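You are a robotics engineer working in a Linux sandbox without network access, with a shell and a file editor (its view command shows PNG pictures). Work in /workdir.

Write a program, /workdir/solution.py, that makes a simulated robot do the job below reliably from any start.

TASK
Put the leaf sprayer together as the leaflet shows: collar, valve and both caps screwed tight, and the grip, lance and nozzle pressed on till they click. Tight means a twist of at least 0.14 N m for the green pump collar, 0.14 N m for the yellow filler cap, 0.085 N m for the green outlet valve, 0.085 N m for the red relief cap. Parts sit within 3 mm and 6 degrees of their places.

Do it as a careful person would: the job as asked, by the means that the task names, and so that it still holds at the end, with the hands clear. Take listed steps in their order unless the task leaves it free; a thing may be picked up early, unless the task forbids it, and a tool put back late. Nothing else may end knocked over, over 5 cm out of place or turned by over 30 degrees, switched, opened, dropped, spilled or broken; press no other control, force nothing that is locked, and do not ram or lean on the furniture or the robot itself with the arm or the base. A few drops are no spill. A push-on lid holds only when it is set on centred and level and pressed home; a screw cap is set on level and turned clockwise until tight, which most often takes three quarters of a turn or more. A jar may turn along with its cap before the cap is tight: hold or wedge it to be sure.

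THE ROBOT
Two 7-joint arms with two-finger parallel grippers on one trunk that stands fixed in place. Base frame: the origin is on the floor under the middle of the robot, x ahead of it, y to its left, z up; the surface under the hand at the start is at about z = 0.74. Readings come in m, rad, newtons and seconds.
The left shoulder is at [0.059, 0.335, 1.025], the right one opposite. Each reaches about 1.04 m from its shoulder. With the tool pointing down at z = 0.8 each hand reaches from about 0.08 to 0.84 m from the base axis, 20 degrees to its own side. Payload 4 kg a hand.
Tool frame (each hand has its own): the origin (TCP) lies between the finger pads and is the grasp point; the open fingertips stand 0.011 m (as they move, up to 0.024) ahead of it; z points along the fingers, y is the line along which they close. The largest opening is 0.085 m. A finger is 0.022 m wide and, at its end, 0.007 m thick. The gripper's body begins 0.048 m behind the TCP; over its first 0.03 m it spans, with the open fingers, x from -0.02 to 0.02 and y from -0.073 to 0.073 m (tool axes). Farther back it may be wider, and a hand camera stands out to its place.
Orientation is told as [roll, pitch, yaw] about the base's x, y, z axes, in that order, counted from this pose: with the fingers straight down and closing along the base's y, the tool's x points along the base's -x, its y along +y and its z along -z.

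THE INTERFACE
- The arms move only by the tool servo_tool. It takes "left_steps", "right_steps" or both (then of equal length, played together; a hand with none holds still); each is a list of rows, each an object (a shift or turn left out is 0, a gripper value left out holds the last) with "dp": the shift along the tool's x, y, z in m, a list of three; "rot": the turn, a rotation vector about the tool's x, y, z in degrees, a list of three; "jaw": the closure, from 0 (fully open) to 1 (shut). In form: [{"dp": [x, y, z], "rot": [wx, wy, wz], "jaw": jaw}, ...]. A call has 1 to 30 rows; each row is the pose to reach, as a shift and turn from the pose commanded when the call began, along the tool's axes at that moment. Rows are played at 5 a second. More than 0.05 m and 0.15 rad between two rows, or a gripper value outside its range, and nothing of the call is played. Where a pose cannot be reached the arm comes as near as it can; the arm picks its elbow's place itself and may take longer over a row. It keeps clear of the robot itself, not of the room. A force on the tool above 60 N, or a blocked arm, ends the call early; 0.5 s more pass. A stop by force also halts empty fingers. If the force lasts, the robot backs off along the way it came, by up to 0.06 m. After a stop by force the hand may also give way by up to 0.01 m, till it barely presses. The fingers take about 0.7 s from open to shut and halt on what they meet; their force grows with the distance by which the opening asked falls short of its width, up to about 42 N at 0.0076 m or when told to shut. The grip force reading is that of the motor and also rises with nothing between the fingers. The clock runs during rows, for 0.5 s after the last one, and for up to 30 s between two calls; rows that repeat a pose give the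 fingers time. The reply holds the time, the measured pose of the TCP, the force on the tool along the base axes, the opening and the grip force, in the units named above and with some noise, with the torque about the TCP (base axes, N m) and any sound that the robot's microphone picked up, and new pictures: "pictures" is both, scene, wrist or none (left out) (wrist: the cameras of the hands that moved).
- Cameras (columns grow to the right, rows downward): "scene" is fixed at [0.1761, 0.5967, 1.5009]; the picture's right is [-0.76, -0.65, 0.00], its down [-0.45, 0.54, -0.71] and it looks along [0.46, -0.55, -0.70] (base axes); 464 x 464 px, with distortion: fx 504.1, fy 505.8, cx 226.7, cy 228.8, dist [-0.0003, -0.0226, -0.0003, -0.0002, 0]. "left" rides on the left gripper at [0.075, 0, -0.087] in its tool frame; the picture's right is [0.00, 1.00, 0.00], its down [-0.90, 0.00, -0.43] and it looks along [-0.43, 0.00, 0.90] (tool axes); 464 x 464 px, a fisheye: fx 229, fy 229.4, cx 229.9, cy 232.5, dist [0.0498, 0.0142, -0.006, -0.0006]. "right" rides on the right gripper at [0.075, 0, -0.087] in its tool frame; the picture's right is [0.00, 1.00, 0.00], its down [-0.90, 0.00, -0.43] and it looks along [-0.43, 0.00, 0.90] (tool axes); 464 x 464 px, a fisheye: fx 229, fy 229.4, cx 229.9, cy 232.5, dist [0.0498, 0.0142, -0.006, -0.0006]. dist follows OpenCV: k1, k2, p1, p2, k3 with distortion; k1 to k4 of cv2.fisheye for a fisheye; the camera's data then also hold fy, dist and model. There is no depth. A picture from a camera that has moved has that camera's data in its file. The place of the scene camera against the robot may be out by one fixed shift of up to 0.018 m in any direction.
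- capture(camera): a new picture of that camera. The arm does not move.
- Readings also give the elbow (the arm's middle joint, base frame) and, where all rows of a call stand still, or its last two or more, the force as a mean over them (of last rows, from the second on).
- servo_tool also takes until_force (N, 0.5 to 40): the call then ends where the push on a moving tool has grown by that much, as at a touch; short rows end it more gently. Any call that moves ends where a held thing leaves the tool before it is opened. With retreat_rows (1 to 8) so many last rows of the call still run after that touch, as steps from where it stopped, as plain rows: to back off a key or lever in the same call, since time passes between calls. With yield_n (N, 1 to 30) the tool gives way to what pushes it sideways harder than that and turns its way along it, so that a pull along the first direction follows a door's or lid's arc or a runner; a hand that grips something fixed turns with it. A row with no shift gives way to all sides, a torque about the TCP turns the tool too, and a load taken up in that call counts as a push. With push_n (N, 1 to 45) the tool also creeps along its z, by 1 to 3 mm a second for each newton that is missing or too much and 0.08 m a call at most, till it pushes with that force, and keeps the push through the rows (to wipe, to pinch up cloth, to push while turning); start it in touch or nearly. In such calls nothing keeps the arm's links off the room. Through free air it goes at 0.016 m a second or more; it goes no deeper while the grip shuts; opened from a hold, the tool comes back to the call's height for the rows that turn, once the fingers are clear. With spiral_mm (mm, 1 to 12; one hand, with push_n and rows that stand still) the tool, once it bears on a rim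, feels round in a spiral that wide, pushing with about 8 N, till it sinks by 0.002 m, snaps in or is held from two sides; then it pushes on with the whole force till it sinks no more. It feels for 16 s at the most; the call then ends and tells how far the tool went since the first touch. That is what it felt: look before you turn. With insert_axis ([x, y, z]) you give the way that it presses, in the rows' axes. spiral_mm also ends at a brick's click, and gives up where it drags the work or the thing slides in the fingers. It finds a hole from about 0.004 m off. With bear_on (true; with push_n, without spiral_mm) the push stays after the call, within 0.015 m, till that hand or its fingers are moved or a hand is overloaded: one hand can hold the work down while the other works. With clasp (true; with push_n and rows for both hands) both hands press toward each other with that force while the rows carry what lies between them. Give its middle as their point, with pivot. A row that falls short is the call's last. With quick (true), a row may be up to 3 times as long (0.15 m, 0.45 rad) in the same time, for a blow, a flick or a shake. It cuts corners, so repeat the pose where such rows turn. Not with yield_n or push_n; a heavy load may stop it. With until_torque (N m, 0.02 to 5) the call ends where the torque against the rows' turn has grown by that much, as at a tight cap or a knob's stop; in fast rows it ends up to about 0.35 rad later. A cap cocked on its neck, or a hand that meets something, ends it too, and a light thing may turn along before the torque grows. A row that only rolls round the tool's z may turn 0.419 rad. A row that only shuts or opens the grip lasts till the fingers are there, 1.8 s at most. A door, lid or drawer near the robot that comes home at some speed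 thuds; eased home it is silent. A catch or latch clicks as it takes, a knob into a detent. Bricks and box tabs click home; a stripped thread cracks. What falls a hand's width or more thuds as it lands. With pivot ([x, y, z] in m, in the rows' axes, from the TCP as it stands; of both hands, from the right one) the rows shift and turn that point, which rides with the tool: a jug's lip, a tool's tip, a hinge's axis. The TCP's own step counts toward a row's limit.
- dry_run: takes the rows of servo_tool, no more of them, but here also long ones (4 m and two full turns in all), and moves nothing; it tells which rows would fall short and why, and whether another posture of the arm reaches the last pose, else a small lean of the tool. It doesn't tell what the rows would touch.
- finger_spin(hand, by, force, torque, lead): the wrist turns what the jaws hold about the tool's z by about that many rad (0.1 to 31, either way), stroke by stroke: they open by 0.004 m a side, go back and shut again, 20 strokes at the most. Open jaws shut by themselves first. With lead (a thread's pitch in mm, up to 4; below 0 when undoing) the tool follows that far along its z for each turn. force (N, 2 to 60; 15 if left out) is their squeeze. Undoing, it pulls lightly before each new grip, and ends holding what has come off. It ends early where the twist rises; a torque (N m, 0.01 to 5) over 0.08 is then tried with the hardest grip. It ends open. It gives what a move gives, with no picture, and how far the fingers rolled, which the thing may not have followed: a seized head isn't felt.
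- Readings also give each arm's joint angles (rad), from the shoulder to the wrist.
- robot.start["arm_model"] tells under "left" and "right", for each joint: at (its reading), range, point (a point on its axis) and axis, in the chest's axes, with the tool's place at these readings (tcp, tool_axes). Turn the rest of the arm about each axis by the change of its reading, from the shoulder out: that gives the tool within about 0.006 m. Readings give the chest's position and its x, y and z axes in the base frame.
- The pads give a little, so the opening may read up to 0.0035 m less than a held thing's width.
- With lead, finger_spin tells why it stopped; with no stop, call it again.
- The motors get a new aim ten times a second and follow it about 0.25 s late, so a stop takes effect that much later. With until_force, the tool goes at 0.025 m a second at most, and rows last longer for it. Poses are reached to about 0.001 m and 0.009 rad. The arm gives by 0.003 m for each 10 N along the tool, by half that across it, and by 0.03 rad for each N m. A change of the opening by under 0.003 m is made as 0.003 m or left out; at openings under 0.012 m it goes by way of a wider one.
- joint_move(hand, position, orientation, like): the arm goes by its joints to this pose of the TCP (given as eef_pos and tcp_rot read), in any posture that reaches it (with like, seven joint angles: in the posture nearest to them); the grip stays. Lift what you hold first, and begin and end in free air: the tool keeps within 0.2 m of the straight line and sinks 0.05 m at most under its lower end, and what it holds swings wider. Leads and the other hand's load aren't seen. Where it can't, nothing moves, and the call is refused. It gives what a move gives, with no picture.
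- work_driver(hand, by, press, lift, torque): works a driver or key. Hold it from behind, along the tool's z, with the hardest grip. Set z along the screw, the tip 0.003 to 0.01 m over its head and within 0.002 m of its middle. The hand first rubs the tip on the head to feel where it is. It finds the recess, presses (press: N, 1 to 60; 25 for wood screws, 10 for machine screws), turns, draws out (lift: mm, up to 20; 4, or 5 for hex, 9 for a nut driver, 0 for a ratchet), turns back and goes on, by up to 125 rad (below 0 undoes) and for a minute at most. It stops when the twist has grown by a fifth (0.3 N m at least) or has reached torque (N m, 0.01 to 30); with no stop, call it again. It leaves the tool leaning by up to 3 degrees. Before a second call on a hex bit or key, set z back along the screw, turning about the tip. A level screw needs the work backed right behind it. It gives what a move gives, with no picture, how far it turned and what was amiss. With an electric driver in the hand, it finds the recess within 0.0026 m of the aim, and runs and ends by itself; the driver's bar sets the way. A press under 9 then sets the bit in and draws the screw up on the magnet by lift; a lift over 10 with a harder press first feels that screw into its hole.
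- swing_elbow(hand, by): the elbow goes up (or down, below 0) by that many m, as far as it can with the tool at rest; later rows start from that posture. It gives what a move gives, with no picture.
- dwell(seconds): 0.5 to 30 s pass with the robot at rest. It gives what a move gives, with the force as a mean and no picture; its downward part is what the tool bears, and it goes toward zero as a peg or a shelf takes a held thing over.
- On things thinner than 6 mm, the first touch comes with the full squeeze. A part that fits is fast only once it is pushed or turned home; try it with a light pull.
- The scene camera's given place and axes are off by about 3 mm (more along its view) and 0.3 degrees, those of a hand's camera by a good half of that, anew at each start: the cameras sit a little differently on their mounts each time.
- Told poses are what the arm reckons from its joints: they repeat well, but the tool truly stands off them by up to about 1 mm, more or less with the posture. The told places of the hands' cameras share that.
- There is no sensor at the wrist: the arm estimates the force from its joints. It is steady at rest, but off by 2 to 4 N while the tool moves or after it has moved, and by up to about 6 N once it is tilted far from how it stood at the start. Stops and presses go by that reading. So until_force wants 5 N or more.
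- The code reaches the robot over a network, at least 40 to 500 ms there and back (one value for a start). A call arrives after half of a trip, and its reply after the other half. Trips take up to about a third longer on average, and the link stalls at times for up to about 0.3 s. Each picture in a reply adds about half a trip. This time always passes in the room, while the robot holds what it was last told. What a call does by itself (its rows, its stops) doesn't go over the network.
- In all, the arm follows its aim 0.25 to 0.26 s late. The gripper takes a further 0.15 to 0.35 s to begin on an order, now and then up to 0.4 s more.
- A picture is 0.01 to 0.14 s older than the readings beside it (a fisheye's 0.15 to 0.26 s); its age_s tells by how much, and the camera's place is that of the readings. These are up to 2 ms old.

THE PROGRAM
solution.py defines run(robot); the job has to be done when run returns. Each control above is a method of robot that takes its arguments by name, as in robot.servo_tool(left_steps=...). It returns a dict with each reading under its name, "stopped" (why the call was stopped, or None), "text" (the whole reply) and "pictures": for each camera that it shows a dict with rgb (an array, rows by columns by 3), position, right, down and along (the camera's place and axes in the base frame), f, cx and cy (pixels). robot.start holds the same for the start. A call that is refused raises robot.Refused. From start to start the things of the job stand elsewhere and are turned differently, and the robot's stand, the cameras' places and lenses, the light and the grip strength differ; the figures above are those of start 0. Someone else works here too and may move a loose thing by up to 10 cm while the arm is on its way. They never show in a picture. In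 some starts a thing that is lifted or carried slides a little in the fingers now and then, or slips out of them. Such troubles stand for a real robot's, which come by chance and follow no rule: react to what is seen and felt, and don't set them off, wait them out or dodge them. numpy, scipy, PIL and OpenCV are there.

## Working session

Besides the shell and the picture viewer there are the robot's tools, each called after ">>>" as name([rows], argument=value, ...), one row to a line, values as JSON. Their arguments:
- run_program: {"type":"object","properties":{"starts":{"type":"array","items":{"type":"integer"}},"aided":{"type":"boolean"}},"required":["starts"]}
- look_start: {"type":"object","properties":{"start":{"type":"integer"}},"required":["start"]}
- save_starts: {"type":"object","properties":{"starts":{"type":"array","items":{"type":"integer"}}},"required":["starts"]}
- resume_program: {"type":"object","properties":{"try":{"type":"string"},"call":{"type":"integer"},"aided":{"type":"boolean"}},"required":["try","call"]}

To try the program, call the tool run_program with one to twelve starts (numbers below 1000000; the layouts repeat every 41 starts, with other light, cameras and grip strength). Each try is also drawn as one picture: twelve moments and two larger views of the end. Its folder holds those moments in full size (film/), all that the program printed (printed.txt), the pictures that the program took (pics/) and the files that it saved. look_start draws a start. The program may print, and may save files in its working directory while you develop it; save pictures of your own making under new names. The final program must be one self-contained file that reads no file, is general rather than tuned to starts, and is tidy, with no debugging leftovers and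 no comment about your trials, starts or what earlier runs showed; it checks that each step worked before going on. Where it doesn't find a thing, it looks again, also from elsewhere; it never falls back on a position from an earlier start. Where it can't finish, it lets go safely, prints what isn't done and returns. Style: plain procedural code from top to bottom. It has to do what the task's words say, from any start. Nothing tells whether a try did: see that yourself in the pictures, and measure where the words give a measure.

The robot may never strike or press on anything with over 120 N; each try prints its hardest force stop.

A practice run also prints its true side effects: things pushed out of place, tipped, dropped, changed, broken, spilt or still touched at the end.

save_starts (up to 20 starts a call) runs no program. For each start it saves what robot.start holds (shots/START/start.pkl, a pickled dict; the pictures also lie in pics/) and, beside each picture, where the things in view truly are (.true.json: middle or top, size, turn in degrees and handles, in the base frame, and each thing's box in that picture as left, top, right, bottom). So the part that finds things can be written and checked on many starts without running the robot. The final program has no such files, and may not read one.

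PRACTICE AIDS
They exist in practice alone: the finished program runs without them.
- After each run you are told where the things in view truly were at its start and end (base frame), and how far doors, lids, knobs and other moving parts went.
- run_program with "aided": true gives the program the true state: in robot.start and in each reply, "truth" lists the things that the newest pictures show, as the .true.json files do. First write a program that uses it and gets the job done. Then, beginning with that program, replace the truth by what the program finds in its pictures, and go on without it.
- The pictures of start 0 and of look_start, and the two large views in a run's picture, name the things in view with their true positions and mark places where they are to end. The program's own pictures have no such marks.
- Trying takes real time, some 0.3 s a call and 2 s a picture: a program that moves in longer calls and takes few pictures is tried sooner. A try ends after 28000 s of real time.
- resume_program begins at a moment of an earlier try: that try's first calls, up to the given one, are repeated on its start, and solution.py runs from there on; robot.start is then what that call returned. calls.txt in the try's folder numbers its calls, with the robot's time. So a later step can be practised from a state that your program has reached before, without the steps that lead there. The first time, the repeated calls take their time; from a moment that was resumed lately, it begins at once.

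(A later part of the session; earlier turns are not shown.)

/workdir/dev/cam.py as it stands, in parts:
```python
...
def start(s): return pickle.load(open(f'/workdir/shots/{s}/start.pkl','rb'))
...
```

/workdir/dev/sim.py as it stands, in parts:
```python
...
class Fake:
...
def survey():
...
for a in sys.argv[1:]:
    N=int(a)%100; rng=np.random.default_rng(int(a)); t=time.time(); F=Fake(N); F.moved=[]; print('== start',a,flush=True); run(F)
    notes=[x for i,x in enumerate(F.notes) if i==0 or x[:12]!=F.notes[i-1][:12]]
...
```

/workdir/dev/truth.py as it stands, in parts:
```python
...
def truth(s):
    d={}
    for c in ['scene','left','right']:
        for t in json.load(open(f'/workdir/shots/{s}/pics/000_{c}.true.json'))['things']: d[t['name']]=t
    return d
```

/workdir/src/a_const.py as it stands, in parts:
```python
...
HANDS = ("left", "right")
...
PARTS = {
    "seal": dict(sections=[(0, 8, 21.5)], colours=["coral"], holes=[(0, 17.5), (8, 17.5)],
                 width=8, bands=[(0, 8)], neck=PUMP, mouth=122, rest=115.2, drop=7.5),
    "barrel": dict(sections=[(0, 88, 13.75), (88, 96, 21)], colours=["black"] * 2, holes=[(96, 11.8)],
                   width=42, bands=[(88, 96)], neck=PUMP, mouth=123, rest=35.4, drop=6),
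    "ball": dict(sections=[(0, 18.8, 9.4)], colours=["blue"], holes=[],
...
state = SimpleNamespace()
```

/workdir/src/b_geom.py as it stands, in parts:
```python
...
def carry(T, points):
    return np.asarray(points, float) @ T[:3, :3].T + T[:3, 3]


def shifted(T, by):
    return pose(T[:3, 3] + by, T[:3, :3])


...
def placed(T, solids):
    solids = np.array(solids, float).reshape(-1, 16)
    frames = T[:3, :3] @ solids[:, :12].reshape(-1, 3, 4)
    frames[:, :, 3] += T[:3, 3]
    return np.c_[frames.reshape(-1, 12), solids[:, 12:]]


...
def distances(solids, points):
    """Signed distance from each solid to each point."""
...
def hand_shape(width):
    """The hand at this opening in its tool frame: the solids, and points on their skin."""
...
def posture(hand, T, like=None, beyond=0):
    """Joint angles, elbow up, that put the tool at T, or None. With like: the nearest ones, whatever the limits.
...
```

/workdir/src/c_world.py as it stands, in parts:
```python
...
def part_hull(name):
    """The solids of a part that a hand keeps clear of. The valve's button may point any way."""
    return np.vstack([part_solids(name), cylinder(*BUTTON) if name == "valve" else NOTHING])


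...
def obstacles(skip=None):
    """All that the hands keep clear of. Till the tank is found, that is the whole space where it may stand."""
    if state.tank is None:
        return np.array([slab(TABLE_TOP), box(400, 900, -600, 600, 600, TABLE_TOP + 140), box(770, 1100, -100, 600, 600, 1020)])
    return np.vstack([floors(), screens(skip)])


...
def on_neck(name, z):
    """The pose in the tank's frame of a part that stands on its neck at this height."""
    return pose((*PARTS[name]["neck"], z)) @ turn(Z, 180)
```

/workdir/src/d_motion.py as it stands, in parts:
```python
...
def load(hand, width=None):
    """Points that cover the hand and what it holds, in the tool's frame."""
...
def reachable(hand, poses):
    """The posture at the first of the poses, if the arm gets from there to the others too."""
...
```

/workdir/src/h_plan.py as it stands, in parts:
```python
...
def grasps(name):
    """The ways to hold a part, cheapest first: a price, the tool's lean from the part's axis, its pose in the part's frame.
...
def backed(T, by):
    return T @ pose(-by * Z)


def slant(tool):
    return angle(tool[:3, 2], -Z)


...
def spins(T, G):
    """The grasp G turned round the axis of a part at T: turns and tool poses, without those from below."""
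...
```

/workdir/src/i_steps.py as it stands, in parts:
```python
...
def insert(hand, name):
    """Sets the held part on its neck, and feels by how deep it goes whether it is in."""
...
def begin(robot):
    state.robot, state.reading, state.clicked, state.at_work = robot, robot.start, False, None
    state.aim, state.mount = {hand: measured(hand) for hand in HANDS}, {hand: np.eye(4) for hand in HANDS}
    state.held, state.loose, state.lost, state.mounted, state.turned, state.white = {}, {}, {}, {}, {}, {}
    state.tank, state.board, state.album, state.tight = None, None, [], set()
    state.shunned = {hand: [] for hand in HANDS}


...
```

```bash
cat /tmp/x/sa.txt /tmp/x/sb.txt | grep -v "put together" | tr -d '\n' | sed 's/== start/\n/g; s/tank \[[^]]*\]//g; s/'"'"'//g' | cut -c1-230
```

```text
 0   cpu 23 sim 664 jm 0 [c:(0, 310), grip lean 34, r:(0, 100), y:(0, 310), v:(8, 160)]
 1   cpu 18 sim 623 jm 0 [unseen grip, seal HIT -3.1, c:(0, 320), red cap lean 56, r:(0, 100), y:(0, 320), v:(0, 310)]
 2   cpu 19 sim 644 jm 0 [c:(0, 320), r:(0, 100), y:(0, 320), v:(8, 130)]
 3   cpu 26 sim 674 jm 0 [seal HIT -3.1, c:(0, 310), r:(0, 100), y:(0, 310), v:(16, 120), stage nozzle]
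 4   cpu 18 sim 631 jm 0 [c:(0, 320), r:(0, 100), y:(0, 320), v:(0, 310)]
 5   cpu 29 sim 664 jm 0 [seal HIT -3.4, c:(0, 320), strainer lean 34, r:(0, 100), y:(0, 320), v:(8, 130), stage nozzle]
 6   cpu 35 sim 638 jm 0 [c:(0, 320), r:(0, 100), y:(0, 320), v:(0, 310), stage nozzle, nozzle LIMIT [0.07 1.04 0.   0.45 0.43 2.09 0.83] 717]
 7   cpu 25 sim 704 jm 0 [seal HIT -3.4, c:(16, 120), r:(0, 100), y:(0, 320), v:(16, 90), stage nozzle]
 8   cpu 22 sim 631 jm 0 [c:(0, 320), strainer lean 80, r:(0, 100), y:(0, 320), v:(0, 310)]
 9   cpu 46 sim 680 jm 0 [None LIMIT [-0.01  0.22  0.    1.52  0.    1.4   3.15] 538, barrel lean 80, c:(0, 310), red cap lean 56, r:(0, 100), y:(0, 310), v:(0, 320), stage nozzle]
 10   cpu 39 sim 671 jm 0 [seal HIT -3.1, barrel lean 68, c:(0, 320), red cap lean 45, r:(0, 100), y:(0, 320), v:(0, 310), stage nozzle]
 11   cpu 19 sim 636 jm 0 [None LIMIT [-0.02  0.17  0.    1.43 -0.    1.54 -3.12] 559, c:(0, 320), r:(0, 100), y:(0, 320), v:(0, 310)]
 12   cpu 20 sim 665 jm 0 [c:(0, 310), strainer lean 56, r:(0, 100), y:(0, 310), v:(8, 160)]
 13   cpu 34 sim 697 jm 0 [c:(0, 310), strainer lean 80, r:(0, 100), y:(0, 310), v:(8, 160), stage nozzle]
 14   cpu 32 sim 666 jm 0 [c:(0, 310), r:(0, 100), y:(0, 320), v:(0, 320), stage nozzle]
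 15   cpu 18 sim 639 jm 0 [seal HIT -3.1, c:(0, 310), strainer lean 80, r:(0, 100), y:(0, 320), v:(0, 320), nozzle LIMIT [-0.3   0.92  0.    0.45 -0.12  2.14 -0.32] 717]
 16   cpu 17 sim 633 jm 0 [c:(0, 320), r:(0, 100), y:(0, 320), v:(0, 310), nozzle LIMIT [0.21 0.92 0.   0.45 0.12 2.14 0.31] 717]
 17   cpu 46 sim 700 jm 0 [c:(0, 320), strainer lean 45, r:(0, 100), y:(0, 320), stage valve, v:(8, 130), stage nozzle]
 18   cpu 48 sim 679 jm 0 [None LIMIT [0.07 0.22 0.   1.46 0.   1.46 3.07] 552, seal HIT -3.1, c:(0, 320), r:(0, 100), y:(0, 320), v:(0, 310), filter lean 135, stage filter, filter lean 90, stage nozzle]
 19   cpu 21 sim 645 jm 0 [None LIMIT [0.07 0.22 0.   1.39 0.   1.53 3.07] 570, c:(0, 320), strainer lean 68, r:(0, 100), y:(0, 320), v:(0, 310)]
 20   cpu 43 sim 676 jm 0 [ball lean 34, c:(0, 320), r:(0, 100), y:(0, 320), v:(8, 130), stage nozzle]
 21   cpu 24 sim 638 jm 0 [c:(0, 320), r:(0, 100), y:(0, 320), v:(8, 130)]
 22   cpu 19 sim 653 jm 0 [None LIMIT [-0.02  0.22  0.    1.42 -0.    1.5   3.16] 562, c:(0, 310), red cap lean 90, r:(0, 100), y:(0, 310), v:(0, 320), nozzle LIMIT [-0.15  0.96  0.    0.45 -0.49  2.11  2.17] 717]
 23   cpu 18 sim 647 jm 0 [None LIMIT [-0.09  0.38  0.    1.45 -0.    1.32  3.1 ] 556, c:(0, 310), r:(0, 100), y:(0, 310), v:(16, 120), nozzle LIMIT [ 0.1   0.92  0.    0.45 -0.21  2.11 -0.56] 717]
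 24   cpu 19 sim 664 jm 0 [c:(0, 310), strainer lean 56, r:(0, 100), y:(0, 310), v:(8, 160)]
 25   cpu 33 sim 655 jm 0 [c:(0, 320), r:(0, 100), y:(0, 320), v:(0, 310), stage nozzle]
 26   cpu 25 sim 681 jm 0 [None LIMIT [0.1  0.22 0.   1.53 0.   1.39 3.04] 535, collar lean 34, c:(0, 310), strainer lean 68, r:(0, 100), y:(0, 310), v:(8, 160), nozzle LIMIT [-0.11  0.92  0.    0.45 -0.18  2.12 -0.47] 717]
 27   cpu 29 sim 661 jm 0 [c:(0, 320), r:(0, 100), y:(0, 320), v:(8, 130), stage nozzle]
 28   cpu 20 sim 640 jm 0 [c:(0, 310), r:(0, 100), y:(0, 310), v:(8, 160)]
 29   cpu 27 sim 651 jm 0 [barrel lean 68, c:(0, 320), strainer lean 56, r:(0, 100), y:(0, 320), v:(0, 310)]
 30   cpu 22 sim 639 jm 0 [None LIMIT [ 0.06  0.22  0.    1.45 -0.    1.47  3.08] 554, c:(0, 320), r:(0, 100), y:(0, 320), v:(0, 310)]
 31   cpu 21 sim 640 jm 0 [seal HIT -3.1, c:(0, 310), r:(0, 100), y:(0, 320), v:(0, 320)]
 32   cpu 35 sim 705 jm 0 [c:(0, 310), r:(0, 100), y:(0, 310), stage valve, v:(8, 160), stage nozzle]
 33   cpu 37 sim 686 jm 0 [seal HIT -3.4, c:(0, 320), stage grip, red cap lean 56, r:(0, 100), y:(0, 320), v:(0, 310), lance lean 34, stage nozzle]
 34   cpu 32 sim 651 jm 0 [barrel lean 56, c:(0, 320), r:(0, 100), y:(0, 320), v:(0, 310), stage nozzle, nozzle LIMIT [0.03 1.05 0.   0.55 0.01 2.13 0.02] 708]
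 35   cpu 20 sim 670 jm 0 [c:(0, 310), strainer lean 80, r:(0, 100), y:(0, 310), v:(8, 160)]
 36Trouble: no hand can take the gripTraceback (most recent call last):  File "/workdir/dev/sim.py", line 72, in <module>    N=int(a)%100; rng=np.random.default_rng(int(a)); t=time.time(); F=Fake(N); F.moved=[]; print(
,a,flush=True); run(F)                                                                                                                           ~~~^^^  File "/workdir/src/i_steps.py", line 368, in run    if attempt(mount, name): 
```

```bash
cd /workdir; tail -25 /tmp/x/sb.txt | cut -c1-200 | grep -v "^ *[~^]*$" | tail -12; python - <<'EOF'
import sys; sys.path.insert(0,'dev'); import truth as TR, numpy as np
for n in range(41):
    t=TR.truth(n); k=np.array(t['sprayer tank']['centre'][:2])*1000+[0,25.5]
    g=t.get('black pump grip')
    if g and g['tilt']>5: print(n,k,np.array(g['centre'][:2])*1000-k,g['centre'][2],g['tilt'])
t=TR.truth(36); k=np.array(t['sprayer tank']['centre'][:2])*1000+[0,25.5]
for n,v in t.items(): print(n,(np.array(v['centre'][:2])*1000-k).round(),v.get('tilt'))
EOF
ls shots/36/pics
```

```text
    hand = fetch(name)
  File "/workdir/src/i_steps.py", line 99, in fetch
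    if name not in state.loose and not search_round(name, state.lost.get(name, carry(state.board, -150 * X))):
  File "/workdir/src/g_look.py", line 100, in search_round
    search_parts([name], state.album[-3:])
  File "/workdir/src/f_find.py", line 178, in search_parts
    found = {name: sorted(candidates(name, pictures), key=lambda c: -c[0]) for name in names}
  File "/workdir/src/f_find.py", line 149, in candidates
    spots = [(*patch, picture) for picture in pictures for patch in patches(name, picture, blockers)]
  File "/workdir/src/f_find.py", line 73, in patches
    mask = np.uint8(likeness(coloured[0][1], picture.rgb / state.white[picture.hand]) > 0.5)
AttributeError: 'types.SimpleNamespace' object has no attribute 'rgb'
0 [660.  -99.5] [-18.  416.5] 0.756 55
pump seal [-119.   90.] 0
pump barrel [102. 180.] 0
valve ball [-81. 274.] 0
pump plunger [ 60. 260.] 0
filler strainer [ 122. -122.] 0
dip tube [ 100. -350.] 0
nozzle filter [-120. -392.] 0
relief poppet [-135.  252.] 0
green pump collar [ 12. 142.] 0
black pump grip [101.  64.] 0
yellow filler cap [  18. -332.] 0
green outlet valve [-170. -366.] 95
brass lance [ 70. 340.] 0
orange nozzle [ -47. -422.] 90
red relief cap [ -95. -160.] 0
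sprayer tank [  0. -26.] 0
000_left.json
000_left.png
000_left.true.json
000_right.json
000_right.png
000_right.true.json
000_scene.json
000_scene.png
000_scene.true.json
```

```bash
cd /workdir; cat > /tmp/x/g36.py <<'EOF'
import sys; sys.argv=sys.argv[:1]+[]
exec(open('/workdir/dev/sim.py').read())
N=36; rng=np.random.default_rng(36); F=Fake(N); F.moved=[]; begin(F); survey()
print(state.tank[:3,3])
for n in list(PARTS)[:5]:
    state.loose.pop(n); state.mounted[n]=on_neck(n,PARTS[n].get('home',PARTS[n]['rest']))
name='grip'; P=state.loose[name]; solids=obstacles(name); own=placed(P,part_hull(name))
names=['table','board','leaflet']+['stand']*7+['tank','handle']+['neck']*5
rows=[]
for base,lean,G in grasps(name):
    for spin,tool in spins(P,G):
        for hand in HANDS:
            if posture(hand,tool) is None: continue
            r=reachable(hand,[tool,backed(tool,45),shifted(tool,35*Z)]) is not None
            d=np.array([distances(solids,carry(U,hand_shape(49)[1])).min(1) for U in (tool,backed(tool,18),backed(tool,40))]).min(0)
            k=np.argmin(d[2:])+2
            rows.append((round(d[k],1),k,names[k] if k<len(names) else 'part',round(d[:2].min(),1),lean,spin,hand,r,round(slant(tool))))
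print(len(rows))
for r in sorted(rows,reverse=True)[:25]: print(*r)
EOF
python /tmp/x/g36.py
```

```text
[660.   50.5 748.6]
2348
-3.6 47 part 18.8 8 150.0 left True 8
-3.7 47 part 18.8 8 180.0 left True 8
-3.9 47 part 18.8 8 165.0 left True 8
-4.1 47 part 15.8 8 150.0 left True 8
-4.1 47 part 13.8 8 150.0 left True 8
-4.5 47 part 15.8 8 180.0 left True 8
-4.5 47 part 13.8 8 180.0 left True 8
-4.7 47 part 15.8 8 165.0 left True 8
-4.7 47 part 13.8 8 165.0 left True 8
-4.9 47 part 18.8 8 195.0 left True 8
-5.6 47 part 15.8 8 195.0 left True 8
-5.6 47 part 13.8 8 195.0 left True 8
-7.3 10 tank -26.4 90 90.0 left True 90
-7.3 10 tank -65.4 -90 270.0 left True 90
-9.0 5 stand -24.4 90 90.0 left True 90
-9.0 5 stand -28.4 90 90.0 left True 90
-9.0 5 stand -63.4 -90 270.0 left True 90
-9.0 5 stand -67.4 -90 270.0 left True 90
-9.5 10 tank 18.8 8 210.0 left True 8
-9.5 10 tank 18.8 -8 30.0 left True 8
-9.5 10 tank 15.8 8 210.0 left True 8
-9.5 10 tank 15.8 -8 30.0 left True 8
-9.9 10 tank 17.3 16 150.0 left True 16
-9.9 10 tank 15.3 16 150.0 left True 16
-9.9 10 tank 13.3 16 150.0 left True 16
```

View /workdir/shots/36/pics/000_scene.png

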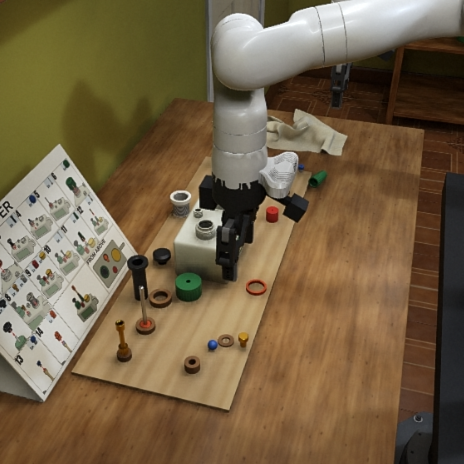

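```bash
cd /workdir; grep -l "leaves\|left the\|slipped" runs/019*/log.txt runs/019*/stops.txt; for f in runs/019*/log.txt; do grep -n "TROUBLE in" $f | grep -v "in insert\|in take\|in screw\|in set_down" | sed "s|^|${f:5:12} |" | cut -c1-140; done; for f in runs/019*/log.txt; do if grep -q "STOP.*\(left\|leaves\|lost\|gone\)[^ ]* the\|thud" $f; then echo "== $f"; grep -B4 -A1 "STOP.*\(left\|leaves\|lost\|gone\)[^ ]* the\|thud" $f | sed 's/ q \[[^]]*\]//; s/  */ /g' | cut -c1-250; fi; done | head -80
```

```text
runs/019_start10/log.txt
runs/019_start12/log.txt
runs/019_start22/log.txt
runs/019_start10/stops.txt
runs/019_start12/stops.txt
runs/019_start22/stops.txt
019_start1/l 760: 881.3  TROUBLE in check_seat the dip tube does not sit right
019_start12/ 277: 365.0  TROUBLE in travel the left hand was stopped on its way
019_start12/ 896:1079.2  TROUBLE in travel the robot refused a move (it found no way there; nothing moved)
019_start19/ 29:  33.8  TROUBLE in travel the robot refused a move (it found no way there; nothing moved)
019_start19/ 30:  33.8  TROUBLE in calibrate the robot refused a move (it found no way there; nothing moved)
019_start22/ 83: 118.7  TROUBLE in travel the left hand was stopped on its way
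019_start29/ 30:  34.2  TROUBLE in travel the left hand does not get to its place
019_start29/ 31:  34.2  TROUBLE in calibrate the left hand does not get to its place
019_start7/l 28:  32.0  TROUBLE in travel the robot refused a move (it found no way there; nothing moved)
019_start7/l 29:  32.0  TROUBLE in calibrate the robot refused a move (it found no way there; nothing moved)
019_start9/l 366: 492.2  TROUBLE in travel the robot refused a move (it found no way there; nothing moved)
019_start9/l 384: 506.2  TROUBLE in travel the left hand does not get to its place
019_start9/l 400: 517.2  TROUBLE in travel the left hand does not get to its place
019_start9/l 416: 528.3  TROUBLE in travel the left hand does not get to its place
019_start9/l 432: 539.3  TROUBLE in travel the left hand does not get to its place
019_start9/l 448: 550.2  TROUBLE in travel the left hand does not get to its place
== runs/019_start0/log.txt
 160.5 look_in_hand sup 0.35 moved [0.6 0. 0. ] [-0. 0. -0.] err [ 0.2 -0.8 -0.1] tilt 0/0 | before err [ 0.4 -0.2 -0.1] tilt 0/0
 160.5 track_tank True sup 0.82 at [659.5 -99.9 748.4] -0.3 err [-0.5 -1.4 -0.2] -0.3 cpu 0.0
 163.5 #61 servo r 7 {'until_force': 7} p [ 0.1 58.7 159.8] sl 0 yaw 165.0 F [ 0.1 -0.3 1.4] Tz 0.08 w 18.8 
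 163.5 lower z 130.0 cpu 0.0
 164.9 #62 servo r 1 p [ 0.1 58.7 159.8] sl 0 yaw 165.0 F [ 0.1 -0.2 1.4] Tz 0.08 w 27.2 HEARD thud 
 166.7 #63 servo r 4 p [ 0.2 58.4 205.3] sl 0 yaw 165.0 F [-1.6 0.2 -2.1] Tz 0.10 w 27.2 
== runs/019_start1/log.txt
 171.4 look_in_hand sup 0.60 moved [-0.1 -0. -0. ] [ 0. -0. -0.] err [ 0.8 -0.4 -0.8] tilt 0/1 | before err [ 0.8 -0.5 -0.8] tilt 0/1
 171.4 track_tank True sup 0.83 at [610.5 -49.6 748.7] -0.1 err [ 0.5 -0.1 0.1] -0.1 cpu 0.1
 174.3 #68 servo l 7 {'until_force': 7} p [ 0.4 58.3 160.1] sl 0 yaw -149.9 F [ 0.3 -0.5 1.8] Tz -0.11 w 18.7 
 174.3 lower z 130.3 cpu 0.0
 175.8 #69 servo l 1 p [ 0.5 58.3 160.2] sl 0 yaw -149.9 F [ 0.4 -0.5 1.8] Tz -0.11 w 27.2 HEARD thud 
 177.4 #70 servo l 4 p [ 0.4 58.5 204.9] sl 0 yaw -149.9 F [-2. 0.7 -1.7] Tz -0.34 w 27.2 
== runs/019_start10/log.txt
 149.6 look_in_hand sup 0.20 moved [-0.4 0. -0. ] [-0. -0. 0.] err [ 1.4 1. -0.4] tilt 0/1 | before err [ 1.7 0.9 -0.5] tilt 0/1
 149.6 track_tank True sup 0.78 at [609.9 -47.4 747.6] 0.4 err [-0.1 2.1 -1. ] 0.4 cpu 0.1
 152.2 #62 servo l 8 {'until_force': 7} p [ 0.5 58. 159.2] sl 0 yaw -105.0 F [ 0. 2.8 -1.5] Tz 0.03 w 18.9 
 152.2 lower z 129.5 cpu 0.0
 153.4 #63 servo l 1 p [ 0.5 57.9 159.3] sl 0 yaw -105.0 F [ 0. 2.8 -1.4] Tz 0.03 w 27.3 HEARD thud 
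 154.9 #64 servo l 4 p [ 0. 58.4 204.5] sl 0 yaw -105.0 F [ 0. 1.2 -1.3] Tz -0.03 w 27.3 
--
 994.3 picture 155
 994.3 look_closely True sup 0.81 err [-1.4 1.4 -0.1] tilt 90/90 yaw 39/39 cpu 0.1
 997.5 #541 servo r 11 {'until_force': 7} p [ 119.7 -173.2 29.1] sl 34 yaw 39.5 F [ 0.6 -0.8 1.2] Tz 0.22 w 40.5 
 998.9 #542 servo r 1 p [ 119.6 -172.9 29.3] sl 34 yaw 39.4 F [ 0.5 -0.8 1.3] Tz 0.21 w 23.1 
1000.5 #543 servo r 4 p [ 119.1 -172.9 64.4] sl 34 yaw 39.4 F [-1.4 -0.4 0.8] Tz -0.23 w 0.0 STOP stopped in row 4 (right hand): the held thing left the tool; the commanded pose is now the measured one
1000.5 > insert right nozzle
== runs/019_start12/log.txt
 358.3 #156 servo l 10 {'until_force': 7} p [102.7 340.4 35.7] sl 8 yaw -93.3 F [ 0.2 -0.6 -0.5] Tz 0.15 w 55.7 
 360.3 #157 servo l 1 p [102.7 340.2 36.5] sl 8 yaw -93.3 F [-0.3 -0.2 0.2] Tz 0.10 w 40.0 
 362.0 #158 servo l 4 p [102.9 340.3 70.5] sl 8 yaw -93.3 F [ 0.8 0.2 -0.8] Tz 0.17 w 40.0 
 362.0 > insert left grip
 365.0 #159 servo l 14 p [ 38.2 152.5 228.4] sl 8 yaw -114.5 F [0.6 0.8 1. ] Tz -0.13 w 0.0 HEARD thud STOP stopped in row 9 (left hand): the held thing left the tool; the commanded pose is now the measured one
 365.0 TROUBLE in travel the left hand was stopped on its way
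== runs/019_start19/log.txt
 168.8 look_in_hand sup 0.30 moved [0.2 0. 0. ] [-0. 0. -0.] err [-0.1 0.2 -0.9] tilt 0/1 | before err [-0.1 0.4 -0.9] tilt 0/1
 168.8 track_tank True sup 0.78 at [608.5 -50.3 748.8] 0.3 err [-0.5 0.2 0.2] 0.3 cpu 0.0
 171.3 #71 servo l 7 {'until_force': 7} p [ 0.2 58.5 159.6] sl 0 yaw -150.3 F [-0.3 -0.3 1.8] Tz 0.06 w 18.7 
 171.3 lower z 129.8 cpu 0.0
 172.6 #72 servo l 1 p [ 0.2 58.5 159.6] sl 0 yaw -150.3 F [-0.2 -0.2 1.8] Tz 0.08 w 27.4 HEARD thud 
 174.0 #73 servo l 4 p [ -0.2 58.1 204.5] sl 0 yaw -150.3 F [ 0.6 -0.2 -0.2] Tz -0.01 w 27.4 
== runs/019_start22/log.txt
 113.2 #48 servo l 11 {'until_force': 7} p [120.5 327.5 110.4] sl 0 yaw -41.8 F [ 0.6 0.5 -1. ] Tz -0.11 w 58.1 
 115.2 #49 servo l 1 p [120.4 327.5 110.5] sl 0 yaw -41.7 F [ 0.6 0.5 -1. ] Tz -0.10 w 41.9 
 116.7 #50 servo l 4 p [119.6 327.5 145.7] sl 0 yaw -41.7 F [-0.2 -0.1 -0.2] Tz -0.01 w 41.9 
 116.7 > insert left barrel
 118.7 #51 servo l 13 p [ 97.6 282.4 263.3] sl 0 yaw -49.3 F [ 0.4 -0.6 -1.1] Tz 0.12 w 0.0 HEARD thud STOP stopped in row 5 (left hand): the held thing left the tool; the commanded pose is now the measured one
 118.7 TROUBLE in travel the left hand was stopped on its way
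== runs/019_start29/log.txt
 164.0 look_in_hand sup 0.42 moved [ 0.2 -0. 0. ] [0. 0. 0.] err [ 0.2 0.4 -0.6] tilt 0/1 | before err [ 0.1 0.2 -0.6] tilt 0/1
 164.0 track_tank True sup 0.76 at [609.3 50.6 748.5] -0.3 err [-0.7 0.1 -0.1] -0.3 cpu 0.0
 166.2 #71 servo l 7 {'until_force': 7} p [ -1.3 55.7 160. ] sl 8 yaw -44.6 F [-0.5 0.9 0.7] Tz -0.02 w 18.8 
 166.2 lower z 130.5 cpu 0.0
 167.5 #72 servo l 1 p [ -1.3 55.7 160. ] sl 8 yaw -44.6 F [-0.6 0.9 0.7] Tz -0.01 w 27.2 HEARD thud 
 168.9 #73 servo l 4 p [ -6. 51.4 204.8] sl 8 yaw -44.6 F [-0.1 0.9 -0.3] Tz -0.04 w 27.2 
== runs/019_start33/log.txt
 154.4 look_in_hand sup 0.45 moved [-0.2 0.1 -0. ] [-0. -0. 0.] err [ 0.3 0.5 -0.1] tilt 0/0 | before err [ 0.5 0.7 -0.2] tilt 0/0
 154.4 track_tank True sup 0.75 at [ 659.8 -149.9 748. ] 0.0 err [-0.2 -0.4 -0.6] 0.0 cpu 0.0
 156.9 #63 servo r 7 {'until_force': 7} p [ 0.6 59. 160.6] sl 0 yaw -74.9 F [4.1 1.7 1.1] Tz -0.05 w 18.7 
 156.9 lower z 130.8 cpu 0.0
 157.9 #64 servo r 1 p [ 0.6 59. 160.7] sl 0 yaw -74.9 F [4. 1.7 1.2] Tz -0.05 w 27.1 HEARD thud 
 159.4 #65 servo r 4 p [ 0.3 58.8 204.9] sl 0 yaw -74.9 F [ 1.5 1.3 -2.2] Tz -0.27 w 27.1 
== runs/019_start6/log.txt
 128.6 look_in_hand sup 0.51 moved [-0.8 -0.1 -0. ] [ 0. -0. 0.] err [-0.4 0.2 -1.6] tilt 0/0 | before err [-0.2 -0.6 -1.7] tilt 0/0
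 128.6 track_tank True sup 0.81 at [609.7 -48.9 747.9] 0.0 err [-0.3 0.6 -0.7] 0.0 cpu 0.0
 130.9 #60 servo l 7 {'until_force': 7} p [ 0.4 57.2 158.8] sl 0 yaw -164.9 F [-2. 1.8 1.2] Tz 0.04 w 18.8 
 130.9 lower z 129.0 cpu 0.0
 132.3 #61 servo l 1 p [ 0.4 57.2 159. ] sl 0 yaw -164.9 F [-1.8 1.7 1.3] Tz 0.04 w 27.2 HEARD thud 
 133.8 #62 servo l 4 p [ 0.1 57.3 204.7] sl 0 yaw -164.9 F [-0.4 0.9 -0.9] Tz -0.01 w 27.2 
== runs/019_start7/log.txt
 147.4 look_in_hand sup 0.54 moved [0.4 0.1 0. ] [-0. 0. -0.] err [ 0.7 -0.6 0.4] tilt 0/1 | before err [ 0.4 -0.3 0.4] tilt 0/1
 147.4 track_tank True sup 0.83 at [710.3 -49.7 748.8] 0.1 err [ 0.3 -0.2 0.2] 0.1 cpu 0.0
 149.8 #67 servo l 7 {'until_force': 7} p [ -2.3 59.6 159.3] sl 8 yaw -120.2 F [ 0.1 -0.1 -0.4] Tz -0.04 w 18.9 
 149.8 lower z 129.8 cpu 0.0
 151.1 #68 servo l 1 p [ -2.3 59.6 159.2] sl 8 yaw -120.2 F [ 0.1 -0.2 -0.3] Tz -0.05 w 27.3 HEARD thud 
 152.5 #69 servo l 4 p [ -8.1 63. 203.7] sl 8 yaw -120.3 F [-1.3 0.2 -0.9] Tz -0.19 w 27.3 
```

```bash
cd /workdir; for r in 19 29 7; do sed -n '1,36p' runs/019_start$r/log.txt | grep -v picture | sed 's/  */ /g' | cut -c1-170 | tail -14; echo; done
```

```text
 20.9 #12 servo r 6 p [-116.7 -317.6 210.4] sl 0 yaw 130.1 F [-0.6 0.2 -0.2] Tz -0.05 w 85.3 q [ 0.5 1. 1.2 -1.9] 
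 22.8 #13 swing r 0 p [-116.3 -318. 210.4] sl 0 yaw 130.1 F [-1. 1.4 -0.8] Tz -0.14 w 85.3 q [ 0.4 0.6 1.1 -2.1] 
 25.4 #15 servo r 8 p [-146.7 -71.1 210. ] sl 0 yaw 170.0 F [ 0.4 1. -0.3] Tz 0.21 w 85.3 q [ 0.4 0.3 1.1 -2.1] 
 25.4 > park right
 29.0 #17 servo r 13 p [-128.2 -511. 251.6] sl 0 yaw -160.3 F [ 0.4 -0.3 0.8] Tz -0.03 w 85.3 q [ 0.4 0.3 1.3 -0.6] 
 32.9 #18 servo l 19 p [ 28.7 158.1 193.5] sl 0 yaw -140.5 F [-0.2 -0.1 1.5] Tz -0.03 w 85.3 q [-1.2 1.6 1.7 -0. ] 
 33.8 #19 servo l 1 p [ 28.6 158.1 193.7] sl 0 yaw -140.6 F [-0.2 -0.1 1.4] Tz -0.03 w 85.3 q [-1.2 1.6 1.7 -0. ] 
 33.8 TROUBLE in travel the robot refused a move (it found no way there; nothing moved)
 33.8 TROUBLE in calibrate the robot refused a move (it found no way there; nothing moved)
 33.8 > find_tank
 34.9 #20 servo l 17 p [ 28.3 156.5 196.2] sl 0 yaw -138.4 F [ 1.3 -0.7 1.4] Tz 0.05 w 85.3 q [-1.2 1.7 1.7 -0. ] 
 35.8 #21 servo l 1 p [ 28.2 156.4 195.9] sl 0 yaw -138.4 F [ 1.3 -0.8 1.3] Tz 0.05 w 85.3 q [-1.2 1.7 1.7 -0. ] 
 44.2 #22 joint l 0 p [-53. 8.1 290.8] sl 12 yaw -30.0 F [ 0. -0.6 0.9] Tz 0.05 w 85.3 q [ 0.6 0. 1.3 -1.7] 
 45.3 #23 servo l 2 p [-52.9 8.1 290.9] sl 12 yaw -30.1 F [-0. -0.5 0.9] Tz 0.05 w 85.3 q [ 0.6 0. 1.3 -1.7] 

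 21.6 #13 swing r 0 p [-120.9 -314.1 210.6] sl 0 yaw 150.2 F [ 2.3 -0.4 -0.9] Tz 0.11 w 85.3 q [ 0.4 0.5 1.1 -2. ] 
 24.1 #15 servo r 8 p [-146.5 -71.5 210. ] sl 0 yaw 169.5 F [-1.1 0. 0.5] Tz -0.04 w 85.3 q [ 0.5 0.3 1.2 -2.3] 
 24.1 > park right
 28.1 #17 servo r 16 p [-126.7 -610.9 251.8] sl 0 yaw -160.3 F [2.1 1.1 1.3] Tz -0.12 w 85.3 q [ 0.5 0.3 1.3 -0.6] 
 32.5 #18 servo l 17 p [ 26.5 52.6 178.1] sl 0 yaw 115.4 F [0. 1.1 0.3] Tz -0.06 w 85.3 q [-1.2 1.6 1.8 1.8] 
 33.4 #19 servo l 3 p [ 26. 51.2 178.4] sl 0 yaw 115.4 F [-0.1 0.4 0.3] Tz -0.11 w 85.3 q [-1.2 1.6 1.7 1.8] 
 34.2 #20 servo l 3 p [ 25.8 51.1 178.2] sl 0 yaw 115.4 F [-0.1 0.6 0.3] Tz -0.09 w 85.3 q [-1.2 1.6 1.7 1.8] 
 34.2 TROUBLE in travel the left hand does not get to its place
 34.2 TROUBLE in calibrate the left hand does not get to its place
 34.2 > find_tank
 35.1 #21 servo l 21 p [ 24.3 47.8 180.9] sl 1 yaw 120.3 F [-0.5 0.7 -0.8] Tz 0.07 w 85.3 q [-1.2 1.6 1.7 1.7] 
 36.1 #22 servo l 2 p [ 24.5 49.4 182.7] sl 1 yaw 122.3 F [-1.2 0.4 0. ] Tz -0.06 w 85.3 q [-1.2 1.6 1.7 1.6] 
 37.0 #23 servo l 1 p [ 24.5 49.4 182.7] sl 1 yaw 122.3 F [-1.1 0.3 0. ] Tz -0.07 w 85.3 q [-1.2 1.6 1.7 1.6] 
 46.4 #24 joint l 0 p [-60.9 -75.9 288.5] sl 12 yaw -90.4 F [-0.6 2.2 0. ] Tz 0.02 w 85.3 q [ 0.6 0. 1.2 -0.6] 

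 20.7 #12 servo r 5 p [-121.6 -313.6 209.7] sl 0 yaw 150.1 F [0.6 0.2 2.3] Tz 0.12 w 85.2 q [ 0.7 0.8 1.3 -1.6] 
 23.0 #14 servo r 7 p [-146. -71.4 210.4] sl 0 yaw 169.9 F [ 0. -1.7 1.3] Tz -0.02 w 85.2 q [ 0.7 0.7 1.3 -1.8] 
 23.0 > park right
 26.7 #16 servo r 13 p [-233.1 -509.6 251.1] sl 0 yaw -160.1 F [-0.5 -1.8 1. ] Tz -0.04 w 85.2 q [ 0.5 0.7 1.3 -0.4] 
 31.2 #17 servo l 19 p [ -2.7 150.2 185. ] sl 10 yaw -138.6 F [ 0.4 -0.6 0.1] Tz -0.15 w 85.2 q [-1.2 1.6 1.6 0. ] 
 32.0 #18 servo l 1 p [ -2.6 150.3 185.4] sl 10 yaw -138.6 F [ 0.4 -0.6 0.1] Tz -0.15 w 85.2 q [-1.2 1.6 1.6 0. ] 
 32.0 TROUBLE in travel the robot refused a move (it found no way there; nothing moved)
 32.0 TROUBLE in calibrate the robot refused a move (it found no way there; nothing moved)
 32.0 > find_tank
 33.1 #19 servo l 17 p [ -4.5 148. 188.6] sl 10 yaw -135.8 F [ 0.5 -0.9 0.5] Tz -0.08 w 85.2 q [-1.2 1.6 1.6 -0. ] 
 34.0 #20 servo l 1 p [ -4.8 147.5 188.2] sl 10 yaw -135.8 F [ 0.6 -1.1 0.5] Tz -0.07 w 85.2 q [-1.2 1.6 1.6 -0. ] 
 43.2 #21 joint l 0 p [-152.5 8.3 290.9] sl 12 yaw -30.1 F [-0.6 0.2 -0.1] Tz -0.10 w 85.2 q [ 0.6 0. 1.3 -1.7] 
 44.2 #22 servo l 2 p [-152.7 8.3 291.2] sl 12 yaw -30.1 F [-0.7 0.2 -0.1] Tz -0.10 w 85.2 q [ 0.6 0. 1.3 -1.7] 
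 46.8 #24 servo l 7 p [-26.6 -0.2 165.6] sl 12 yaw -70.3 F [ 0.1 -0.8 0.5] Tz -0.08 w 85.2 q [ 1. -0.1 1.3 -0.9] 
```

```bash
cd /workdir; python - <<'EOF'
import pickle,glob,numpy as np
np.set_printoptions(precision=1,suppress=True,linewidth=200)
for n in sorted(int(f.split('/')[1]) for f in glob.glob('shots/*/start.pkl')):
    d=pickle.load(open(f'shots/{n}/start.pkl','rb'))
    print(n,np.array(d['left_joint angles']),np.array(d['right_joint angles']),np.array(d['left_eef_pos'])*100)
EOF
for f in runs/019*/log.txt; do python - $f <<'EOF'
import re,sys,numpy as np
q=np.array([[float(x) for x in re.search(r' q \[([^]]*)\]',l)[1].split()] for l in open(sys.argv[1]) if ' q [' in l])
print(sys.argv[1][5:17],'q2 min',q[:,0].min(),'|q3| max',abs(q[:,1]).max(),'n(q2<0)',(q[:,0]<0).sum(),'joint moves',open(sys.argv[1]).read().count(' joint '),'swings',open(sys.argv[1]).read().count(' swing '))
EOF
done
```

```text
0 [-0.2  0.3 -0.5  1.5  0.2  1.4  2.8] [-0.4  0.6 -1.1  1.4  0.5  1.4  2.5] [ 47.5  26.3 106.2]
1 [-0.5  0.6 -1.2  1.4  0.5  1.5  2.4] [-0.1  0.3 -0.8  1.5  0.2  1.4  2.5] [ 49.   23.6 105.3]
2 [ 2.2 -0.5  1.3  1.6  0.5  1.7  2.3] [ 0.4  0.4 -0.3  1.3  0.1  1.5  2.5] [ 38.8  24.7 112.1]
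3 [-0.2  0.4 -0.6  1.5  0.2  1.4  2.7] [ 0.   0.4 -0.6  1.5  0.2  1.4  2.4] [ 48.6  24.3 104.7]
4 [-0.3  0.4 -0.7  1.5  0.2  1.3  2.7] [ 0.7  0.2  0.   1.4 -0.   1.6  2.5] [ 47.9  25.7 103.9]
5 [-0.4  0.4 -1.2  1.4  0.3  1.6  2.4] [ 0.1  0.3 -0.5  1.4  0.1  1.5  2.5] [ 42.1  18.4 111.8]
6 [ 0.   0.1 -0.3  1.5  0.   1.6  2.8] [ 0.2  0.4 -0.5  1.3  0.2  1.5  2.5] [ 39.8  23.  113.1]
7 [ 2.4 -0.9  1.3  1.5  0.9  1.8  2.2] [ 0.3  0.4 -0.4  1.2  0.1  1.6  2.5] [ 46.6  28.  106.9]
8 [-0.1  0.2 -0.6  1.4  0.1  1.5  2.7] [-0.1  0.3 -0.8  1.4  0.2  1.5  2.5] [ 41.9  19.1 111.6]
9 [ 2.1 -0.7  1.3  1.6  0.7  1.7  2.4] [ 0.1  0.3 -0.6  1.4  0.2  1.5  2.5] [ 42.8  33.5 107.2]
10 [-0.4  0.4 -1.1  1.5  0.3  1.5  2.4] [-0.3  0.3 -0.9  1.5  0.3  1.5  2.5] [ 42.5  17.7 107.6]
11 [ 0.9  0.2  1.1  1.5 -0.2  1.5 -2.9] [ 0.2  0.4 -0.4  1.3  0.2  1.5  2.5] [ 42.5  33.8 112. ]
12 [-0.4  0.4 -0.8  1.5  0.3  1.4  2.8] [ 0.1  0.4 -0.5  1.4  0.2  1.4  2.4] [ 47.   27.4 106.6]
13 [ 0.1  0.2 -0.3  1.4  0.1  1.6  2.7] [ 0.   0.3 -0.6  1.3  0.2  1.6  2.6] [ 41.3  20.2 113.5]
14 [-0.   0.2 -0.6  1.5  0.1  1.5  2.6] [-0.1  0.3 -0.7  1.5  0.2  1.4  2.5] [ 42.3  18.  109.4]
15 [ 0.   0.2 -0.4  1.5  0.1  1.5  2.7] [-0.   0.3 -0.6  1.4  0.1  1.5  2.6] [ 41.3  20.2 109.7]
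16 [ 0.4  0.3  0.7  1.5 -0.2  1.4 -2.8] [ 0.7  0.3 -0.   1.4  0.   1.5  2.4] [ 49.   39.  106.6]
17 [-0.5  0.3 -0.8  1.6  0.2  1.3  2.8] [ 0.1  0.4 -0.6  1.4  0.2  1.4  2.5] [ 45.7  29.4 103.3]
18 [-0.5  0.3 -0.7  1.5  0.2  1.5  2.9] [ 0.2  0.4 -0.5  1.4  0.2  1.4  2.4] [ 45.2  30.3 109. ]
19 [ 2.3 -0.8  1.3  1.5  0.8  1.9  2.3] [ 0.3  0.4 -0.3  1.3  0.1  1.4  2.5] [ 45.   30.5 111.4]
20 [ 0.5  0.6  1.1  1.3 -0.5  1.5 -2.6] [ 0.8  0.3 -0.   1.2  0.   1.6  2.4] [ 54.  40. 104.]
21 [-0.2  0.2 -0.7  1.6  0.1  1.4  2.7] [ 0.1  0.3 -0.6  1.4  0.2  1.5  2.5] [ 40.8  21.3 108.3]
22 [-1.   0.6 -1.7  1.5  0.6  1.7  2.5] [ 0.4  0.4 -0.3  1.3  0.1  1.5  2.5] [ 42.8  33.6 110.3]
23 [-0.7  0.6 -1.2  1.4  0.6  1.5  2.7] [ 0.3  0.4 -0.4  1.2  0.1  1.6  2.5] [ 51.7  35.5 103.2]
24 [-0.2  0.2 -0.7  1.5  0.1  1.5  2.6] [ 0.   0.3 -0.6  1.4  0.2  1.4  2.5] [ 41.9  19.  110.6]
25 [-0.1  0.2 -0.5  1.6  0.1  1.4  2.7] [-0.4  0.3 -1.   1.6  0.3  1.4  2.5] [ 41.4  19.9 107.5]
26 [-0.2  0.2 -0.3  1.5  0.1  1.4  3. ] [-0.1  0.3 -0.7  1.4  0.2  1.5  2.5] [ 46.   29.1 106.9]
27 [-0.3  0.4 -0.8  1.5  0.3  1.4  2.7] [-0.2  0.5 -0.8  1.4  0.4  1.4  2.5] [ 48.6  24.4 103.8]
28 [-0.2  0.3 -0.8  1.5  0.2  1.5  2.5] [-0.4  0.5 -1.   1.4  0.4  1.5  2.5] [ 42.6  17.6 108.7]
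29 [ 2.4 -0.7  1.5  1.6  0.7  1.6  2.3] [ 0.6  0.3 -0.1  1.4  0.   1.4  2.4] [ 46.8  27.7 104.9]
30 [-0.8  0.6 -1.5  1.5  0.6  1.6  2.5] [ 0.3  0.4 -0.4  1.3  0.1  1.5  2.5] [ 44.8  30.6 109.4]
31 [-0.5  0.4 -1.3  1.4  0.4  1.6  2.4] [-0.6  0.3 -1.3  1.5  0.3  1.5  2.5] [ 41.6  19.6 112.8]
32 [-0.6  0.4 -1.2  1.4  0.4  1.6  2.6] [-0.3  0.3 -1.   1.5  0.3  1.4  2.5] [ 46.6  27.9 109.6]
33 [-0.5  0.1  0.2  1.5 -0.   1.6 -2.5] [-0.7  0.6 -1.3  1.5  0.6  1.5  2.5] [ 33.6  54.5 113.6]
34 [ 2.3 -0.6  1.3  1.6  0.6  1.7  2.2] [ 0.3  0.4 -0.4  1.4  0.2  1.4  2.5] [ 39.6  23.5 111.8]
35 [-0.2  0.3 -0.4  1.6  0.1  1.3  2.9] [-0.2  0.3 -0.8  1.3  0.2  1.6  2.5] [ 46.7  27.8 103.7]
36 [ 0.2  0.4  0.6  1.4 -0.2  1.4 -2.8] [ 0.   0.4 -0.7  1.4  0.2  1.5  2.5] [ 51.   40.  105.2]
37 [-0.5  0.3 -0.8  1.6  0.3  1.3  2.8] [-0.2  0.3 -0.9  1.5  0.3  1.5  2.5] [ 46.4  28.4 103.3]
38 [-0.1  0.2 -0.3  1.5  0.1  1.4  3. ] [-0.2  0.5 -0.8  1.4  0.3  1.4  2.6] [ 45.4  29.8 106.8]
39 [ 0.1  0.2 -0.4  1.4  0.1  1.6  2.7] [-0.5  0.6 -1.2  1.4  0.5  1.5  2.5] [ 42.5  17.4 112.8]
40 [-0.7  0.4 -1.1  1.4  0.3  1.6  2.7] [ 0.3  0.4 -0.3  1.2  0.1  1.6  2.5] [ 45.4  29.9 110.4]
41 [-0.   0.2 -0.6  1.4  0.1  1.5  2.6] [-0.   0.3 -0.7  1.3  0.2  1.6  2.5] [ 42.5  17.6 110.1]
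42 [-0.6  0.5 -1.4  1.5  0.4  1.6  2.3] [ 0.2  0.4 -0.5  1.3  0.2  1.5  2.5] [ 41.4  19.9 111.1]
82 [-0.   0.1 -0.3  1.5  0.   1.6  2.8] [-0.2  0.5 -0.8  1.3  0.4  1.4  2.5] [ 39.5  23.5 113.5]
019_start0/l q2 min 0.4 |q3| max 0.8 n(q2<0) 0 joint moves 0 swings 0
019_start1/l q2 min 0.1 |q3| max 0.9 n(q2<0) 0 joint moves 0 swings 1
019_start10/ q2 min 0.3 |q3| max 1.4 n(q2<0) 0 joint moves 0 swings 1
019_start12/ q2 min 0.4 |q3| max 1.4 n(q2<0) 0 joint moves 0 swings 2
019_start18/ q2 min 0.3 |q3| max 1.0 n(q2<0) 0 joint moves 1 swings 2
019_start19/ q2 min -1.2 |q3| max 1.7 n(q2<0) 5 joint moves 1 swings 1
019_start22/ q2 min 0.4 |q3| max 1.2 n(q2<0) 0 joint moves 1 swings 5
019_start29/ q2 min -1.2 |q3| max 1.9 n(q2<0) 7 joint moves 1 swings 4
019_start33/ q2 min 0.3 |q3| max 1.1 n(q2<0) 0 joint moves 0 swings 1
019_start6/l q2 min 0.3 |q3| max 1.1 n(q2<0) 0 joint moves 1 swings 0
019_start7/l q2 min -1.2 |q3| max 1.6 n(q2<0) 5 joint moves 1 swings 0
019_start9/l q2 min -1.2 |q3| max 1.9 n(q2<0) 3 joint moves 2 swings 1
```

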